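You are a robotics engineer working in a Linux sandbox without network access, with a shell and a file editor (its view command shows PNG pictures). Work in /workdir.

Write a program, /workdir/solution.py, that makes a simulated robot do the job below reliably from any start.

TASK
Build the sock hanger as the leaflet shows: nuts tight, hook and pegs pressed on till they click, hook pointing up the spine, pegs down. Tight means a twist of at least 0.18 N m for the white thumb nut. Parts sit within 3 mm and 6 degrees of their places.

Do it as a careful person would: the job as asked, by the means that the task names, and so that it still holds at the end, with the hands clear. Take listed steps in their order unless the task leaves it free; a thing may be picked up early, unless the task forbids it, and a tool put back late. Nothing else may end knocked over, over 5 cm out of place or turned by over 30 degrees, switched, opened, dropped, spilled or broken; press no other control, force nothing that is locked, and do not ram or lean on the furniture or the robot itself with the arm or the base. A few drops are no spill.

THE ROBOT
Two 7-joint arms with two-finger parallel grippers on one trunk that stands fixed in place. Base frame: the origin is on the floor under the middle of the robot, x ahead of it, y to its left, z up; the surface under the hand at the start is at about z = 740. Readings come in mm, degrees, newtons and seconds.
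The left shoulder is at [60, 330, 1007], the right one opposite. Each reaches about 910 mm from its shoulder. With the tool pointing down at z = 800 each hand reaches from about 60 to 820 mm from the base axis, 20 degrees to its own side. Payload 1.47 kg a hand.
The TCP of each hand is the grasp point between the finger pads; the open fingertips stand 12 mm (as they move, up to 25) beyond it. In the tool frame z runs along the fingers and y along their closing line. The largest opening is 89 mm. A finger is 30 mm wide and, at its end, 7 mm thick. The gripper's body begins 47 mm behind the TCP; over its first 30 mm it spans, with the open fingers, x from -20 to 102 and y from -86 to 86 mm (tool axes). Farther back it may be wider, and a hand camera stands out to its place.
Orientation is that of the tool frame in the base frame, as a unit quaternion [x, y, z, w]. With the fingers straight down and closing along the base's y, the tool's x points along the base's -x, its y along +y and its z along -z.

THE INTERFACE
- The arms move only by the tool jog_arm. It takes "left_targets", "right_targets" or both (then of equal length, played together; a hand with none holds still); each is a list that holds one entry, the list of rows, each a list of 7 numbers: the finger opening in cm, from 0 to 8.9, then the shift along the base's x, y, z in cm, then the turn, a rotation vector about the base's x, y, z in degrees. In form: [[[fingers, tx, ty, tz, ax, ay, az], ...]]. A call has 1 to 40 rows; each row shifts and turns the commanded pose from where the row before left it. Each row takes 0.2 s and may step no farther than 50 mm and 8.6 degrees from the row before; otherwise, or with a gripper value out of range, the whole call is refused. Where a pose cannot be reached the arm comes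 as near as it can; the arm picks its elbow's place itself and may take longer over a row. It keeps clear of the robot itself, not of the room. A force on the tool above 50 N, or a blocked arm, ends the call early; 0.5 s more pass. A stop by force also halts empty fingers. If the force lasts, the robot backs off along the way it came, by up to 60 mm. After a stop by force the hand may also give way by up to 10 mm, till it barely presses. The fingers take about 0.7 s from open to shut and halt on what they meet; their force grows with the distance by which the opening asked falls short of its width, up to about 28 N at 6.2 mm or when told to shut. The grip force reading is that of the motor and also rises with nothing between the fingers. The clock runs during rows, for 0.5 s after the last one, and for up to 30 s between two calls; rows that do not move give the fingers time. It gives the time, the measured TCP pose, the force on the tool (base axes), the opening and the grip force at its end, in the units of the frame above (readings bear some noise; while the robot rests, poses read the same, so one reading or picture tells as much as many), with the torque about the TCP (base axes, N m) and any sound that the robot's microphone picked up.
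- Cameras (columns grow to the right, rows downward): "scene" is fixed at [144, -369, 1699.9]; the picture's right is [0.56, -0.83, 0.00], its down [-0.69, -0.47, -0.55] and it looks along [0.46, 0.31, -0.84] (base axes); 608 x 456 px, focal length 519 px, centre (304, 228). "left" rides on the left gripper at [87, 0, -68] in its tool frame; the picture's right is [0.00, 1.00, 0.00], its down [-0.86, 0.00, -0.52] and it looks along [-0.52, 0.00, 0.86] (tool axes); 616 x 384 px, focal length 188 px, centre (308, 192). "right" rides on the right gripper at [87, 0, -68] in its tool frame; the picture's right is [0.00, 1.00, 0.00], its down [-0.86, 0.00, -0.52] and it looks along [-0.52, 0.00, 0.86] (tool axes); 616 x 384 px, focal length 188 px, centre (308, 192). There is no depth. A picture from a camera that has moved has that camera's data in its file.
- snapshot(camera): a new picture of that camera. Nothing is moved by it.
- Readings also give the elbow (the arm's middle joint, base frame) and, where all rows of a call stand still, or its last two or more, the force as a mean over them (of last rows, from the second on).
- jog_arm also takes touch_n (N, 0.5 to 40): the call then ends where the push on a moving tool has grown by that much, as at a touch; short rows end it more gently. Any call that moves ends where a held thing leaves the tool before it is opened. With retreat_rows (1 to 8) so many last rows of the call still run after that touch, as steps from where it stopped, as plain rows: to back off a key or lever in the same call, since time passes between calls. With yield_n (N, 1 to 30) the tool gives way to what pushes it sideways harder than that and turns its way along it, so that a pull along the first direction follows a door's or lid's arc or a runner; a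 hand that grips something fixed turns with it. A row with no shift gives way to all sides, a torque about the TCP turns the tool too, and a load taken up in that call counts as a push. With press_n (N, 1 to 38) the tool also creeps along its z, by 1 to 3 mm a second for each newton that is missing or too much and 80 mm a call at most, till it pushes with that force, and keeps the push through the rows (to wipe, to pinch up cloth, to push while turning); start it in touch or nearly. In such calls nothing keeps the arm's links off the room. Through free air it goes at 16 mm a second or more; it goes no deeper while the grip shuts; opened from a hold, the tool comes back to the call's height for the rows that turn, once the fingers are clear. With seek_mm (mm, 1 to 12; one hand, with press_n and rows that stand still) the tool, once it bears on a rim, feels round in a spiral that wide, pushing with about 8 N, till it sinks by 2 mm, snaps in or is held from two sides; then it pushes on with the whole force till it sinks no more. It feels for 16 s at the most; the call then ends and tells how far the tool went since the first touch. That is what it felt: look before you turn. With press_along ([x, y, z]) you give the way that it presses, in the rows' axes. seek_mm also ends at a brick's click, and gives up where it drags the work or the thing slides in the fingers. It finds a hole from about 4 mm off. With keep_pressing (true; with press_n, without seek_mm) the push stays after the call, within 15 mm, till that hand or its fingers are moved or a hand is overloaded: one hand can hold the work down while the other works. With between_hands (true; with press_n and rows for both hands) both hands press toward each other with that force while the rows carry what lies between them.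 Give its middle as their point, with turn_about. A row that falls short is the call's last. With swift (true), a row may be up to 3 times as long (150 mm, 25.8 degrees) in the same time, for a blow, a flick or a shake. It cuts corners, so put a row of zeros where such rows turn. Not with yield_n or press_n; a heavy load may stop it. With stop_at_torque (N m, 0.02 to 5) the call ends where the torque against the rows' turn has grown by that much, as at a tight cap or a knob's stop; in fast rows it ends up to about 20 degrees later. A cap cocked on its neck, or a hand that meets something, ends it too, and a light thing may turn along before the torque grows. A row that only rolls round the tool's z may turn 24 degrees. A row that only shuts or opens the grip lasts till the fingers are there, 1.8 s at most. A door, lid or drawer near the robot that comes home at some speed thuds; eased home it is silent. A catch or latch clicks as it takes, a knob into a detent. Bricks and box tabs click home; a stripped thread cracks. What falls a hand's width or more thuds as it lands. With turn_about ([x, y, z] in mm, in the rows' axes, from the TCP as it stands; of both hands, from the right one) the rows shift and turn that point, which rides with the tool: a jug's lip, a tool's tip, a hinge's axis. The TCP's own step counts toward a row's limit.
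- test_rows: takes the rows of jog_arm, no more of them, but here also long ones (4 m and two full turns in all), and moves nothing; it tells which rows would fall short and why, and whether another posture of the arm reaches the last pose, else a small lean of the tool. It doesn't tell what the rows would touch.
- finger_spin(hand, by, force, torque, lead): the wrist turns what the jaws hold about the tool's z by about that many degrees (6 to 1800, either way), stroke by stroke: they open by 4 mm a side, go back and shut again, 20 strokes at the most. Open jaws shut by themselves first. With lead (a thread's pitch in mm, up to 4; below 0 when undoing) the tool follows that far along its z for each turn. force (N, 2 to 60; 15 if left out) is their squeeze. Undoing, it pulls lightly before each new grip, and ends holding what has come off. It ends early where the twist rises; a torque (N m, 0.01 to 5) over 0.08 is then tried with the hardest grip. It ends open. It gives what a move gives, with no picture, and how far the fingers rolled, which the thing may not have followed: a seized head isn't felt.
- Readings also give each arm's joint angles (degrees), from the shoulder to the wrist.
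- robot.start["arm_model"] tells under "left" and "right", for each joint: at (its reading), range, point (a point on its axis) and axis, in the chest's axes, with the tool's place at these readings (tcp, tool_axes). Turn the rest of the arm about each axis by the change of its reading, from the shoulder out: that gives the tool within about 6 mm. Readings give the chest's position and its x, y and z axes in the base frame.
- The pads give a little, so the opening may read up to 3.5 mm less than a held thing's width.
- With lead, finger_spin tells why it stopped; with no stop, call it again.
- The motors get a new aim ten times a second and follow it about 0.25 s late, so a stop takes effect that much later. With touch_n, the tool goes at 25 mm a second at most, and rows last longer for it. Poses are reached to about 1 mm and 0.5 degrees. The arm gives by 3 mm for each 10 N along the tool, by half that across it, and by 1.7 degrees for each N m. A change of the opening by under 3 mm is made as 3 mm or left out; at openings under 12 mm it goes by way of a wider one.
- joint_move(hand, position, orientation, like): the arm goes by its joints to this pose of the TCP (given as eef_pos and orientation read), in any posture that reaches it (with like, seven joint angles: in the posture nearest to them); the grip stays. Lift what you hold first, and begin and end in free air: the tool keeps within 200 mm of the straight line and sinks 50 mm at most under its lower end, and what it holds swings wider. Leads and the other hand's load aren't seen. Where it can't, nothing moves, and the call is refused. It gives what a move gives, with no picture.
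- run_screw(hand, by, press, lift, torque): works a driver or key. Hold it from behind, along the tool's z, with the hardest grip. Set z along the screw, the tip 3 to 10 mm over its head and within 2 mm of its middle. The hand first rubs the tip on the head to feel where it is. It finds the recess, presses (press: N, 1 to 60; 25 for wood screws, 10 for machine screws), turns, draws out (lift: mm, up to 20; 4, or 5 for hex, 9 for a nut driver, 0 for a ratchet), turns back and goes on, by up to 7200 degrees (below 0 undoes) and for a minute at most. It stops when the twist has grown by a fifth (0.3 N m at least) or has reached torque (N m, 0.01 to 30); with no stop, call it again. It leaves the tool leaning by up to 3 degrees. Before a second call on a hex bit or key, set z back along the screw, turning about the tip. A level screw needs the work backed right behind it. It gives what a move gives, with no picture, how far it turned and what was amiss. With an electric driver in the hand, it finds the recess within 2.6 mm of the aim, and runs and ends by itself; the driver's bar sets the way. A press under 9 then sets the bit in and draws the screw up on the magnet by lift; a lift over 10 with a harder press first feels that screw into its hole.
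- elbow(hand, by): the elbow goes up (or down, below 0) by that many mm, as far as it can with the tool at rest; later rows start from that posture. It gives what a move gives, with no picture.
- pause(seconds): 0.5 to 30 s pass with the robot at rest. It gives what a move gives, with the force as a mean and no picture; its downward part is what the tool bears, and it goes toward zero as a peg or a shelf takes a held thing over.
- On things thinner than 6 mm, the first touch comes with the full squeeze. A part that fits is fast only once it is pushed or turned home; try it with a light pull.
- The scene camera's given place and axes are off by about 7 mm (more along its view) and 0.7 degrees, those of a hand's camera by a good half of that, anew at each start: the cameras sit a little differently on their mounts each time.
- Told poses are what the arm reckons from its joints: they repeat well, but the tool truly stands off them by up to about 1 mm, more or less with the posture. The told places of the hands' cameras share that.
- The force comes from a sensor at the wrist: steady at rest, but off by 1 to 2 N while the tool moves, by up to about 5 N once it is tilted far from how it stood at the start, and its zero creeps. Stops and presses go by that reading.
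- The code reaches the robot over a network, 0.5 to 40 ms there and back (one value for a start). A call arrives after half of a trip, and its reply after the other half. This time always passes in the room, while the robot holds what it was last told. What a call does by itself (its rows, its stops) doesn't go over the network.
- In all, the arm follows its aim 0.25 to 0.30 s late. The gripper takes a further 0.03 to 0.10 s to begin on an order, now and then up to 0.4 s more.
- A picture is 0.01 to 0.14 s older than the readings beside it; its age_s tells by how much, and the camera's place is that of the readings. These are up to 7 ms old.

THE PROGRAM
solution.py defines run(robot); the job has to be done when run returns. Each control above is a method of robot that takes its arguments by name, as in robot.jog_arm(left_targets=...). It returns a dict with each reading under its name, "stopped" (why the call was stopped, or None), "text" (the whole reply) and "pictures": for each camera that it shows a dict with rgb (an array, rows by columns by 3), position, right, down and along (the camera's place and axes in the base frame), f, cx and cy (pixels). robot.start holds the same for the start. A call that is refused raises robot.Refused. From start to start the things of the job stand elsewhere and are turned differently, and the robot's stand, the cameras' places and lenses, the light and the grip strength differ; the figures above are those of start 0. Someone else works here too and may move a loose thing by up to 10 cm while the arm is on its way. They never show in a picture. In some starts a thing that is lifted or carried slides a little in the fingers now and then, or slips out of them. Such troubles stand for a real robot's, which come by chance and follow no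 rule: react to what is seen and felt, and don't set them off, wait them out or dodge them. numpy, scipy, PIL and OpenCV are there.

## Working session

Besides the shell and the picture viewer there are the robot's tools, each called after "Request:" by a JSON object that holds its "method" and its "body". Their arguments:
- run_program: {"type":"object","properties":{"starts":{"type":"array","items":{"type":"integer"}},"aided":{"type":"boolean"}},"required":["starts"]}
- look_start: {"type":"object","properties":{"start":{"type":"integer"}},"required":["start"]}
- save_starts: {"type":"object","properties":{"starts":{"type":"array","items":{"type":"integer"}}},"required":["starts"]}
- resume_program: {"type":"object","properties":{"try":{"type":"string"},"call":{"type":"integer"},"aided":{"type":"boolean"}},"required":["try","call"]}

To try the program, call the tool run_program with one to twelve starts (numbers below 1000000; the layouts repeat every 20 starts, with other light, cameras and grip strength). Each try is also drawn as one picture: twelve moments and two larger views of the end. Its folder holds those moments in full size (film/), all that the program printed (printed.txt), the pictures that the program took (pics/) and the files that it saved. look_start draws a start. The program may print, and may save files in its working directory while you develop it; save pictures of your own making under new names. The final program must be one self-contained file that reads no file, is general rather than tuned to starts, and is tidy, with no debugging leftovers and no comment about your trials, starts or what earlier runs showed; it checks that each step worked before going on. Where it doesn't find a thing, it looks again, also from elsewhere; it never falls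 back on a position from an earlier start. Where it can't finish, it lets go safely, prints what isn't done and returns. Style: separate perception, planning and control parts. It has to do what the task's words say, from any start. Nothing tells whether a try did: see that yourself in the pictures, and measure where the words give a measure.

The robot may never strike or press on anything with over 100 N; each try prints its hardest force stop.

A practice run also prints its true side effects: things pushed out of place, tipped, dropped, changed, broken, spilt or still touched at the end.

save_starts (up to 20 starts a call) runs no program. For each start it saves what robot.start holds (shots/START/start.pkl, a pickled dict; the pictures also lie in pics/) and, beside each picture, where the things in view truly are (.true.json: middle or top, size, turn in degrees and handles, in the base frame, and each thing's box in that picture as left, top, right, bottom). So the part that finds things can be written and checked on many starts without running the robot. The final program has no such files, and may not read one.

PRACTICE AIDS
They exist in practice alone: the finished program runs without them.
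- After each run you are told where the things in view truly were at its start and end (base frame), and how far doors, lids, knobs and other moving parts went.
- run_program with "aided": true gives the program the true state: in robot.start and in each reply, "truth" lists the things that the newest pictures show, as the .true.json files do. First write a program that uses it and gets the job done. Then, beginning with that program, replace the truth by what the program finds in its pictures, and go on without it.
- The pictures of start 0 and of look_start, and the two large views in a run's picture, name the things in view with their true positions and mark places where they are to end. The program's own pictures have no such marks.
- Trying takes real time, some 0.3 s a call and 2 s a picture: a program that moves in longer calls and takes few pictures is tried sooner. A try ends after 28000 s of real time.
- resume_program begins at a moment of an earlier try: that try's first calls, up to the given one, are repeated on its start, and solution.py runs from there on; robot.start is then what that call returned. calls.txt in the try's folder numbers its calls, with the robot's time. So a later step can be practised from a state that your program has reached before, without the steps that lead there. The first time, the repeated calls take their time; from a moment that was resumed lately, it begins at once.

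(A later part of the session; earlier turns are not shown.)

```bash
cd /workdir && wc -l src/*.py && cat src/60_job.py
```

```text
    96 src/00_head.py
   133 src/10_robot.py
   227 src/20_parts.py
   693 src/30_perception.py
   449 src/40_planning.py
   220 src/50_control.py
   373 src/60_job.py
  2191 total


# ======================================================================================================
# The job
# ======================================================================================================

TRIES_PER_STEP, MOVES_PER_SEAT = 10, 12
SQUARE_ENOUGH = 0.9     # degrees; this keeps the outermost pegs within about 2 mm of their places
WRIST_GIVE = 0.7        # degrees, when it turns the spine against the friction under a nut


class Builder:
    def __init__(self, robot):
        self.link = Link(robot)
        self.hands = {name: Hand(self.link, name) for name in SIDE}
        self.active = self.hands['right']
        self.scene = self.site = None
        self.done = set()               # the seats whose parts are fast
        self.failed_holds, self.failed_eyes = [], []
        self.is_upset = False

    # ---- Getting about and looking

    def steer(self, hand, goal):
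        if self.scene is None:
            return hand.move(goal)
        held = hand.hold.held if hand.hold else None
        hand.move(*route(self.scene, hand.name, hand.stance, goal, max(hand.width, hand.opening), held))

    def ease(self, hand):
        """Brings an arm that has drifted out of its easy posture back into it; a great change is made high up."""
        angle, sway = hand.drift()
        if angle < (22 if abs(hand.stance.pitch) < 35 else 80):
            return
        if sway < 30:
            hand.rise(sway + 10)
            return hand.swing_to(hand.stance)
        with suppress(Setback):
            self.steer(hand, CLEARING[hand.name])
        hand.swing_to(CLEARING[hand.name])

    def travel(self, hand, goal, opening=None):
        if opening is not None:
            hand.opening = opening
        self.ease(hand)
        self.steer(hand, goal)

    def park(self, hand):
        stance = parking_stance(self.scene, hand.name)
        if not hand.is_at(stance, within=20, askew=10):
            self.travel(hand, stance, opening=0)

    def go(self, name, goal, opening=None):
        """Brings one hand to the goal, once the other is out of its way."""
        for hand in self.hands.values():
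            if hand.name != name:
                self.park(hand)
        self.active = self.hands[name]
        self.travel(self.active, goal, opening)
        return self.active

    def look(self, hand):
        picture = hand.picture()
        self.scene.update(picture, hand.load)
        return picture

    def aim_at(self, spot, merit_of=lambda eye: 0.0):
        """Brings a camera close to the spot, but not to a place that its hand has failed to reach."""
        def merit_by_now(eye):
            return merit_of(eye) - 3 * sum(np.linalg.norm(eye - failed) < 50 for failed in self.failed_eyes)

        name, stance = viewpoint(self.scene, spot, self.active.name, merit_by_now)
        self.failed_eyes.append(apply(stance.pose, CAMERA[:3, 3]))
        hand = self.go(name, stance, opening=0)
        self.failed_eyes.pop()
        return hand

    def look_at(self, spot):
        return self.look(self.aim_at(spot))

    def survey(self):
        return [(name, self.go(name, stance, opening=0).picture()) for name in SIDE for stance in survey_stances(name)]

    def search_for(self, kind):
        """Looks the table over, from above and then from close by, until another loose part of that kind shows."""
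        known = self.scene.loose_ones(kind)
        names = sorted(SIDE, key=lambda name: name != self.active.name)
        views = [partial(self.go, name, stance, opening=0) for name in names for stance in survey_stances(name)]
        for take_view in views + [partial(self.aim_at, spot) for spot in search_spots(self.scene)]:
            with suppress(Setback):
                self.look(take_view())
            if any(part not in known for part in self.scene.loose_ones(kind)):
                return
        raise Setback('the part is nowhere to be seen')

    # ---- Getting to know the bench

    def map_out(self, pictures, board_z):
        self.scene = Scene(Bench(pictures, board_z))
        for picture in pictures:
            self.scene.update(picture)

    def probe_board(self, name):
        stance = probing_stance(self.scene, name)
        hand = self.go(name, stance.raised(25), opening=0)
        height = hand.feel_toward(stance.raised(-25), force=3)
        hand.rise(HEADROOM)
        if height < 2:
            raise Setback('the board is not where it shows')
        return self.scene.bench.board_z - 25 + height

    def calibrate_camera(self, name):
        targets = [part for part in self.scene.loose if part.kind != 'nut' and self.scene.bench.bears_level(part)]
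        for tour in calibration_tours(self.scene, name, targets)[:5]:
            pictures = [self.go(name, stance, opening=0).picture() for stance in tour]
            if (mount := calibrate(pictures, targets)) is not None:
                self.hands[name].mount = mount
                return pictures
        raise Setback(f'the {name} camera finds nothing to be checked against')

    def prepare(self):
        """Maps the bench, feels the height of the board, and finds how the cameras sit."""
        self.scene = None
        for hand in self.hands.values():
            hand.mount, hand.opening = np.zeros(6), 0
            hand.move(parking_stance(None, hand.name))
        overview = self.survey()
        pictures = [picture for _, picture in overview]
        self.map_out(pictures, TABLE_Z + BOARD_THICKNESS)
        board_z = self.probe_board('right')
        self.map_out(pictures, board_z)
        close_ups = self.calibrate_camera('right') + self.calibrate_camera('left')
        for name, picture in overview:
            picture.pose = picture.told @ twisted(self.hands[name].mount)
        self.map_out(pictures, board_z)
        for picture in close_ups:
            self.scene.update(picture)
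        self.site = choose_site(self.scene)

    # ---- Taking and laying down

    def bias(self, hold):
        """Holds like one that failed cost more; the one that the hand is already over costs less."""
        def is_like(name, stance, within):
            return (name == hold.hand and gap(stance.position, hold.stance.position) < within
                    and abs(wrapped(stance.facing - hold.stance.facing)) < 20 and abs(stance.pitch - hold.stance.pitch) < 8)
        return (4 * sum(is_like(failed.hand, failed.stance, 8) for failed in self.failed_holds)
                + 0.4 * (hold.hand != self.active.name) - 0.6 * is_like(self.active.name, self.active.stance, 15))

    def examine(self, part, picture):
        """Finds out exactly how the part lies, beginning with a close picture of it."""
        if part.examined:
            fit([part], [picture], LYING, NARROW_SEARCH)
        elif not self.scene.lies_flat(part, picture):
            pictures = [picture] + [self.aim_at(part.middle, merit_of).picture() for merit_of in side_views(part)]
            if not self.scene.find_attitude(part, pictures):
                self.scene.loose.remove(part)

    def take(self, part, pose):
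        """Picks the part up and returns the hand; None if a closer look calls for a new plan."""
        seen_from = None
        for _ in range(5):
            hold = best_hold(self.scene, part, pose, self.bias)
            if hold is None and part.examined:
                return None
            if hold and seen_from and self.active.is_at(hold.stance.raised(HEADROOM), within=20, askew=25):
                break
            if hold:
                picture = self.look(self.go(hold.hand, hold.stance.raised(HEADROOM), hold.opening))
            else:
                picture = self.look_at(part.middle)
            stance = self.active.stance
            if part in self.scene.loose:
                self.examine(part, picture)
            if part not in self.scene.loose:
                return None
            seen_from = hold and self.active.is_at(stance, within=2)
        else:
            raise Setback('the part looks different from each side')
        self.failed_holds.append(hold)
        part.examined = False
        try:
            self.active.grasp(hold)
        finally:
            if self.active.hold:
                self.scene.loose.remove(part)
        self.failed_holds.pop()
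        return self.active

    def lay_down(self, hand, goal):
        """Lays the held part on free ground, handy for taking it on to `goal`."""
        stance = resting_place(self.scene, hand.load, hand.hold, self.site, goal)
        if stance is None:
            raise Setback('there is no room to lay the part down')
        self.go(hand.name, stance.raised(HEADROOM))
        hand.set_down(stance)
        part = hand.load
        hand.let_go()
        hand.rise(HEADROOM)
        self.scene.loose.append(self.scene.come_to_rest(part))

    # ---- Building

    def line_up(self, hand, seat):
        """The stance that seats the held part, from a picture that shows both it and the seat."""
        goal = stance_for(hand.hold.held, seat_pose(self.scene, seat, self.site), hand.name)
        for _ in range(4):
            self.go(hand.name, goal.raised(FITS[seat.kind].entry + 14))
            picture = hand.picture()
            held = hand.hold.held if seat.kind == 'nut' else refit_held(hand.hold.held, hand.pose, picture)
            if held is None or tilt_of(hand.pose @ held.pose) > 5:
                raise Setback('the part has shifted in the fingers')
            hand.hold = hand.hold._replace(held=held)
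            self.scene.update(picture, hand.load)
            pose = self.scene.locate_seat(seat, picture.behind(hand.load.bodies))
            if pose is None or in_the_way(self.scene, seat.kind, pose, margin=3):
                raise Setback('the seat is not to be seen or not free')
            before, goal = goal, stance_for(held, pose, hand.name)
            if gap(before.position, goal.position) < 6:
                return goal
        raise Setback('the seat does not stay put')

    def put_in(self, hand, seat):
        """Puts the held part in its seat, lets go, and checks that it lies right."""
        clicks = self.link.clicks
        if seat.parent is None:
            goal = stance_for(hand.hold.held, self.site, hand.name)
            self.go(hand.name, goal.raised(HEADROOM)).set_down(goal)
        elif not any(hand.slip_on(self.line_up(hand, seat), FITS[seat.kind]) for _ in range(2)):
            raise Setback('the part does not go on')
        self.scene.build_in(seat, level(*hand.load.pose[:2, 3], self.scene.bench.board_z, yaw_of(hand.load.pose)))
        hand.let_go()
        hand.rise(24)
        if self.link.clicks > clicks and seat.kind in PRESSES:
            self.done.add(seat.name)

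    def check(self, seat, picture):
        """The seat's pose, if a first or second look shows its part lying right in it; else the part counts as loose."""
        for is_second in (False, True):
            if is_second:
                picture = self.look_at(self.scene.built[seat.name].middle)
            if (place := self.scene.locate_seat(seat, picture)) is not None:
                distance, angle = self.scene.misfit(seat.kind, place, picture)
                if distance < 3 and angle < 4.5:
                    return place
        if place is None:
            raise Setback('the seat is not to be seen')
        self.done.discard(seat.name)
        self.scene.take_out(seat)
        raise Setback('the part does not lie right in its seat')

    @contextmanager
    def hanger_held_down(self, stance_of, opening):
        """While one hand pins the long bar, gives the other, which waits over its stance, and its picture."""
        holder, hand = (self.hands[name] for name in two_handed_roles(self.scene, stance_of))
        stance = holding_stance(self.scene, holder.name)
        self.go(hand.name, stance_of(hand.name).raised(HEADROOM), opening)
        self.travel(holder, stance.raised(HEADROOM), opening=0)
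        holder.hold_down(stance)
        picture = hand.picture().behind(holder.bodies)
        self.scene.follow_assembly(picture)
        yield hand, picture
        hand.rise(HEADROOM)
        holder.rise(HEADROOM)
        self.park(holder)

    def tighten(self, seat, picture):
        nut_pose = self.check(seat, picture)
        with self.hanger_held_down(partial(spinning_stance, nut_pose), opening=42) as (hand, picture):
            if (nut_pose := self.scene.locate_seat(seat, picture)) is None:
                raise Setback('the nut is not to be seen')
            hand.reach_down(spinning_stance(nut_pose, hand.name))
            is_tight = hand.screw_down()
        self.look(hand)
        if not is_tight:
            raise Setback('the nut does not come tight')

    def press_on(self, seat, picture):
        """Presses a hook or peg till it clicks; one that won't counts as loose, to be examined and put on anew."""
        for _ in range(2):
            part = Part(seat.kind, self.check(seat, picture))
            name, stance, opening = pressing_stance(self.scene, part, (self.active.name, *SIDE))
            if self.go(name, stance.raised(14), opening).click_home(stance):
                return
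            picture = self.look_at(part.middle)
        self.scene.take_out(seat)
        raise Setback('the part does not click')

    def fill(self, seat):
        for _ in range(MOVES_PER_SEAT):
            part, pose = next_part(self.scene, seat, self.site, self.bias)
            if part is None and self.scene.lacks(seat.kind):
                self.search_for(seat.kind)
            elif part is None:
                for part in self.scene.loose_ones(seat.kind):
                    part.examined = False
                raise Setback('no hand can get hold of the part')
            elif hand := self.take(part, pose):
                if hand.hold.fits:
                    return self.put_in(hand, seat)
                self.lay_down(hand, part.middle if pose is None else pose[:3, 3])
        raise Setback('no part gets to the seat')

    def build(self, seat):
        if seat.name in self.scene.built:
            picture = self.look_at(self.scene.built[seat.name].middle)
        else:
            self.fill(seat)
            picture = self.look(self.active)
        if seat.kind == 'nut':
            self.tighten(seat, picture)
        elif seat.kind in PRESSES and seat.name not in self.done:
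            self.press_on(seat, picture)
        elif seat.parent:
            self.check(seat, picture)
        self.done.add(seat.name)

    def square_up(self):
        """Turns the spine square to the long bar again, which swings on its stud when the nuts are tightened."""
        for _ in range(4):
            swing = self.scene.swing_of('long', self.look(self.go(*overseeing_stance(self.scene), opening=60)))
            if swing is None:
                raise Setback('the hanger is not to be seen')
            if abs(swing) < SQUARE_ENOUGH:
                return
            with self.hanger_held_down(lambda name: squaring_stance(self.scene), opening=36) as (hand, _):
                hand.reach_down(squaring_stance(self.scene))
                hand.wrench(squaring_stance(self.scene, swing + np.sign(swing) * WRIST_GIVE))
        print('The long bar is left a little out of square.')

    def recover(self):
        """Brings the hands up, lays down what they hold, and looks at what has happened."""
        for hand in self.hands.values():
            if not hand.has_its_load:
                hand.hold = None
            if hand.pose[2, 3] < self.scene.bench.board_z + HEADROOM + 20:
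                hand.rise(HEADROOM)
        hand = self.active
        if hand.hold:
            self.lay_down(hand, hand.load.middle)
        self.look(hand)

    def withdraw(self):
        for hand in self.hands.values():
            self.park(hand)

    def attempt(self, what, step):
        for _ in range(TRIES_PER_STEP):
            try:
                if self.is_upset:
                    self.recover()
                self.is_upset = False
                step()
                return True
            except Setback as setback:
                self.is_upset = self.site is not None
                print(f'{what}: {setback}')
        return False

    def run(self):
        if self.attempt('bench', self.prepare):
            for seat in LEAFLET:
                if not self.attempt(seat.name, partial(self.build, seat)) and seat.kind != 'peg':
                    break
            else:
                self.attempt('long bar', self.square_up)
        self.attempt('hands', self.withdraw)
        undone = [seat.name for seat in LEAFLET if seat.name not in self.done]
        print('Not done: ' + ', '.join(undone) if undone else 'The sock hanger is built.')


def run(robot):
    Builder(robot).run()
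```

```bash
cd /workdir && cat src/50_control.py
```

```text
# ======================================================================================================
# Control
# ======================================================================================================

HARDEST_PRESS = 45.0            # N
NUT_TORQUE, NUT_LEAD = 0.25, 1.25


class Link:
    """The robot, its latest readings, and how many clicks it has heard."""

    def __init__(self, robot):
        self.robot, self.readings, self.clicks = robot, dict(robot.start), 0

    def call(self, control, **arguments):
        """Runs a control and returns why it was stopped, or None."""
        try:
            reply = getattr(self.robot, control)(**arguments)
        except self.robot.Refused as refusal:
            raise Setback(f'the robot refused a call ({refusal})') from refusal
        self.readings.update(reply)
        self.clicks += any(sound in str(reply.get('heard')) for sound in ('snap', 'click'))
        return reply['stopped']


class Hand:
    """One arm with its gripper and camera. Each move starts from the measured pose, so errors don't add up."""

    def __init__(self, link, name):
        self.link, self.name = link, name
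        self.model = link.readings['arm_model'][name]
        self.opening = min(self.width, 89.0)
        self.mount = np.zeros(6)        # how the camera sits off its told place
        self.hold = None

    def read(self, quantity):
        return self.link.readings[f'{self.name}_{quantity}']

    @property
    def pose(self):
        return pose_of(self.read('eef_pos'), Rotation.from_quat(self.read('orientation')).as_matrix())

    @property
    def stance(self):
        return Stance.near(self.pose)

    @property
    def width(self):
        return self.read('gripper_width')

    @property
    def push(self):
        return self.read('ft_force')[2]

    @property
    def load(self):
        """The part between the fingers, in the base frame."""
        return self.hold.held.at(self.pose @ self.hold.held.pose) if self.hold else None

    @property
    def has_its_load(self):
        return self.hold is not None and self.hold.grip.width - 4 < self.width < self.hold.width + 3

    @property
    def bodies(self):
        return [apply(self.pose, corners_of(box)) for box in gripper_boxes(self.width)]

    def picture(self):
        self.link.call('snapshot', camera=self.name)
        return Picture(self.link.readings['pictures'][self.name], self.mount, self.bodies[:FINGER_BOXES])

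    def row(self, shift=(0, 0, 0), turn=(0, 0, 0)):
        return [float(value) for value in (self.opening / 10, *np.divide(shift, 10), *turn)]

    def jog(self, rows, **options):
        """Plays the rows and returns why they were stopped, or None."""
        for first in range(0, len(rows), 40):
            if stopped := self.link.call('jog_arm', **{f'{self.name}_targets': [rows[first:first + 40]]}, **options):
                return stopped
        return None

    def rows_through(self, stances, step=45.0):
        """Straight rows through the stances, rolling the way round that the last joint allows."""
        rows, pose = [], self.pose
        roll_by_pitch = wrapped(posture(self.name, self.stance).roll - wrist_roll(self.name, self.stance))
        roll = SIDE[self.name] * self.read('joint angles')[6] - roll_by_pitch
        for goal in stances:
            if goal is not stances[-1] and np.abs(goal.pose - pose)[:3].max(0) @ (50, 50, 50, 1) < 3:
                continue
            rows += [self.row()] * bool(rows)       # a halt, so that the corner isn't cut
            start = Stance.near(pose)
            swing = heading(self.name, goal.position) - heading(self.name, start.position)
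            turn = wrapped(goal.facing - start.facing)
            turn = min((turn - 360, turn, turn + 360), key=lambda angle: abs(roll + angle - swing))
            roll += turn - swing
            shift, lean = goal.position - start.position, goal.pitch - start.pitch
            count = int(np.ceil(max(np.linalg.norm(shift) / step, np.hypot(turn, lean) / 8, 1)))
            for share in np.arange(1, count + 1) / count:
                ahead = Stance(start.position + share * shift, start.facing + share * turn,
                               start.pitch + share * lean).pose
                spin = Rotation.from_matrix(ahead[:3, :3] @ pose[:3, :3].T).as_rotvec(degrees=True)
                rows.append(self.row(ahead[:3, 3] - pose[:3, 3], spin * min(1, 8.5 / (np.linalg.norm(spin) + 1e-9))))
                pose = ahead
        return rows

    def is_at(self, stance, within, askew=2.0):
        error = inverse(stance.pose) @ self.pose
        return (np.linalg.norm(error[:3, 3]) <= within
                and np.degrees(Rotation.from_matrix(error[:3, :3]).magnitude()) <= askew)

    def move(self, *stances, within=3.0):
        """Goes through free air, and makes up for what it misses of the last stance."""
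        for way in (stances, stances[-1:], stances[-1:]):
            if stopped := self.jog(self.rows_through(way) + [self.row()]):
                raise Setback(f'the {self.name} hand was {stopped}')
            if self.is_at(stances[-1], within):
                return
        if not self.is_at(stances[-1], within + 4, askew=4):
            raise Setback(f'the {self.name} hand falls short')

    def rise(self, height):
        self.move(self.stance.raised(height))

    def drift(self):
        """How far the joints are from their easy angles, and how far the tool would stray on their way there."""
        now, easy = self.read('joint angles'), easy_joints(self.name, self.model, self.stance)
        way = np.array([tool_pose(self.model, angles)[:3, 3] for angles in np.linspace(now, easy, 7)])
        return np.abs(easy - now)[2:].max(), np.linalg.norm(way - way[0], axis=1).max()

    def swing_to(self, stance):
        """Goes by the joints into the arm's easy posture."""
        if stopped := self.link.call('joint_move', hand=self.name, position=stance.position.tolist(),
                                     orientation=Rotation.from_matrix(stance.pose[:3, :3]).as_quat().tolist(),
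                                     like=easy_joints(self.name, self.model, stance).tolist()):
            raise Setback(f'the {self.name} arm was {stopped}')

    def set_fingers(self, opening):
        self.opening = opening
        self.jog([self.row()])

    def feel_toward(self, goal, force=2.5, step=1.5):
        """Goes slowly until the tool touches something; returns how far above the goal it ends."""
        self.jog(self.rows_through([goal], step), touch_n=force)
        return self.pose[2, 3] - goal.position[2]

    def reach_down(self, stance):
        """Brings the open fingers down round something, from just above it."""
        self.move(stance.raised(22), within=1.5)
        if self.feel_toward(stance, force=4, step=4) > 3:
            raise Setback('the fingers met something on their way down')

    def grasp(self, hold):
        """Takes a part from just above it and lifts it a little."""
        self.opening = hold.opening
        self.reach_down(hold.stance)
        offset = apply(inverse(self.pose), hold.stance.position) * (1, 0, 1)
        self.hold = hold._replace(held=hold.held.at(shifted(*offset) @ hold.held.pose))
        self.set_fingers(0)
        if not self.has_its_load:
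            self.let_go()
            raise Setback('the fingers did not close on the part')
        self.rise(HEADROOM)

    def let_go(self):
        hold, self.hold = self.hold, None
        self.set_fingers(hold.opening)

    def set_down(self, stance):
        """Lowers the held part from just above the stance until it bears; returns how far above the stance."""
        self.move(stance.raised(7))
        return self.feel_toward(stance.raised(-3)) - 3

    def slip_on(self, goal, fit):
        """Lowers the held part over its pin, feeling round for the hole if need be; tells whether it is on."""
        self.move(goal.raised(fit.entry + 3), within=1.5)
        self.feel_toward(goal.raised(fit.rest - 3))
        if self.pose[2, 3] > goal.position[2] + fit.rest + 3:
            self.jog([self.row()] * 5, press_n=5, seek_mm=4)
        return self.pose[2, 3] < goal.position[2] + fit.rest + 3

    def click_home(self, stance):
        """Presses down harder and harder until it clicks; tells whether it did."""
        self.move(stance.raised(4), within=1.5)
        way = -UP - 0.35 * direction(heading(self.name, stance.position))      # a pressing arm gives way outward
        clicks, zero, depth, stopped = self.link.clicks, self.push, 0.0, None
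        while self.link.clicks == clicks and not stopped and self.push - zero < HARDEST_PRESS - 1.5 and depth < 50:
            step = min(6.0, (HARDEST_PRESS - self.push + zero) / 1.6)
            stopped = self.jog([self.row(way * step / 2)] * 2 + [self.row()])
            depth += step
        if not stopped:
            self.jog([self.row(-way * depth / 3)] * 3)
        self.move(stance.raised(20))
        return self.link.clicks > clicks

    def hold_down(self, stance):
        """Pins the work to the board until the hand's next move."""
        self.move(stance.raised(6))
        self.jog([self.row()] * 5, press_n=10, press_along=[0, 0, -1], keep_pressing=True)
        if abs(self.pose[2, 3] - stance.position[2]) > 5:
            raise Setback('the finger missed the bar that it is to hold')

    def screw_down(self):
        """Spins the nut between the fingers; tells whether it came tight."""
        for _ in range(4):
            stopped = self.link.call('finger_spin', hand=self.name, by=1080, force=15, torque=NUT_TORQUE, lead=NUT_LEAD)
            self.opening = self.width
            if stopped:
                return 'torque asked' in stopped
        return False

    def wrench(self, stance):
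        """Grips what is between the fingers, takes it along into the stance, and lets go."""
        opening = self.opening
        self.set_fingers(0)
        try:
            self.move(stance)
        finally:
            self.set_fingers(opening)
```

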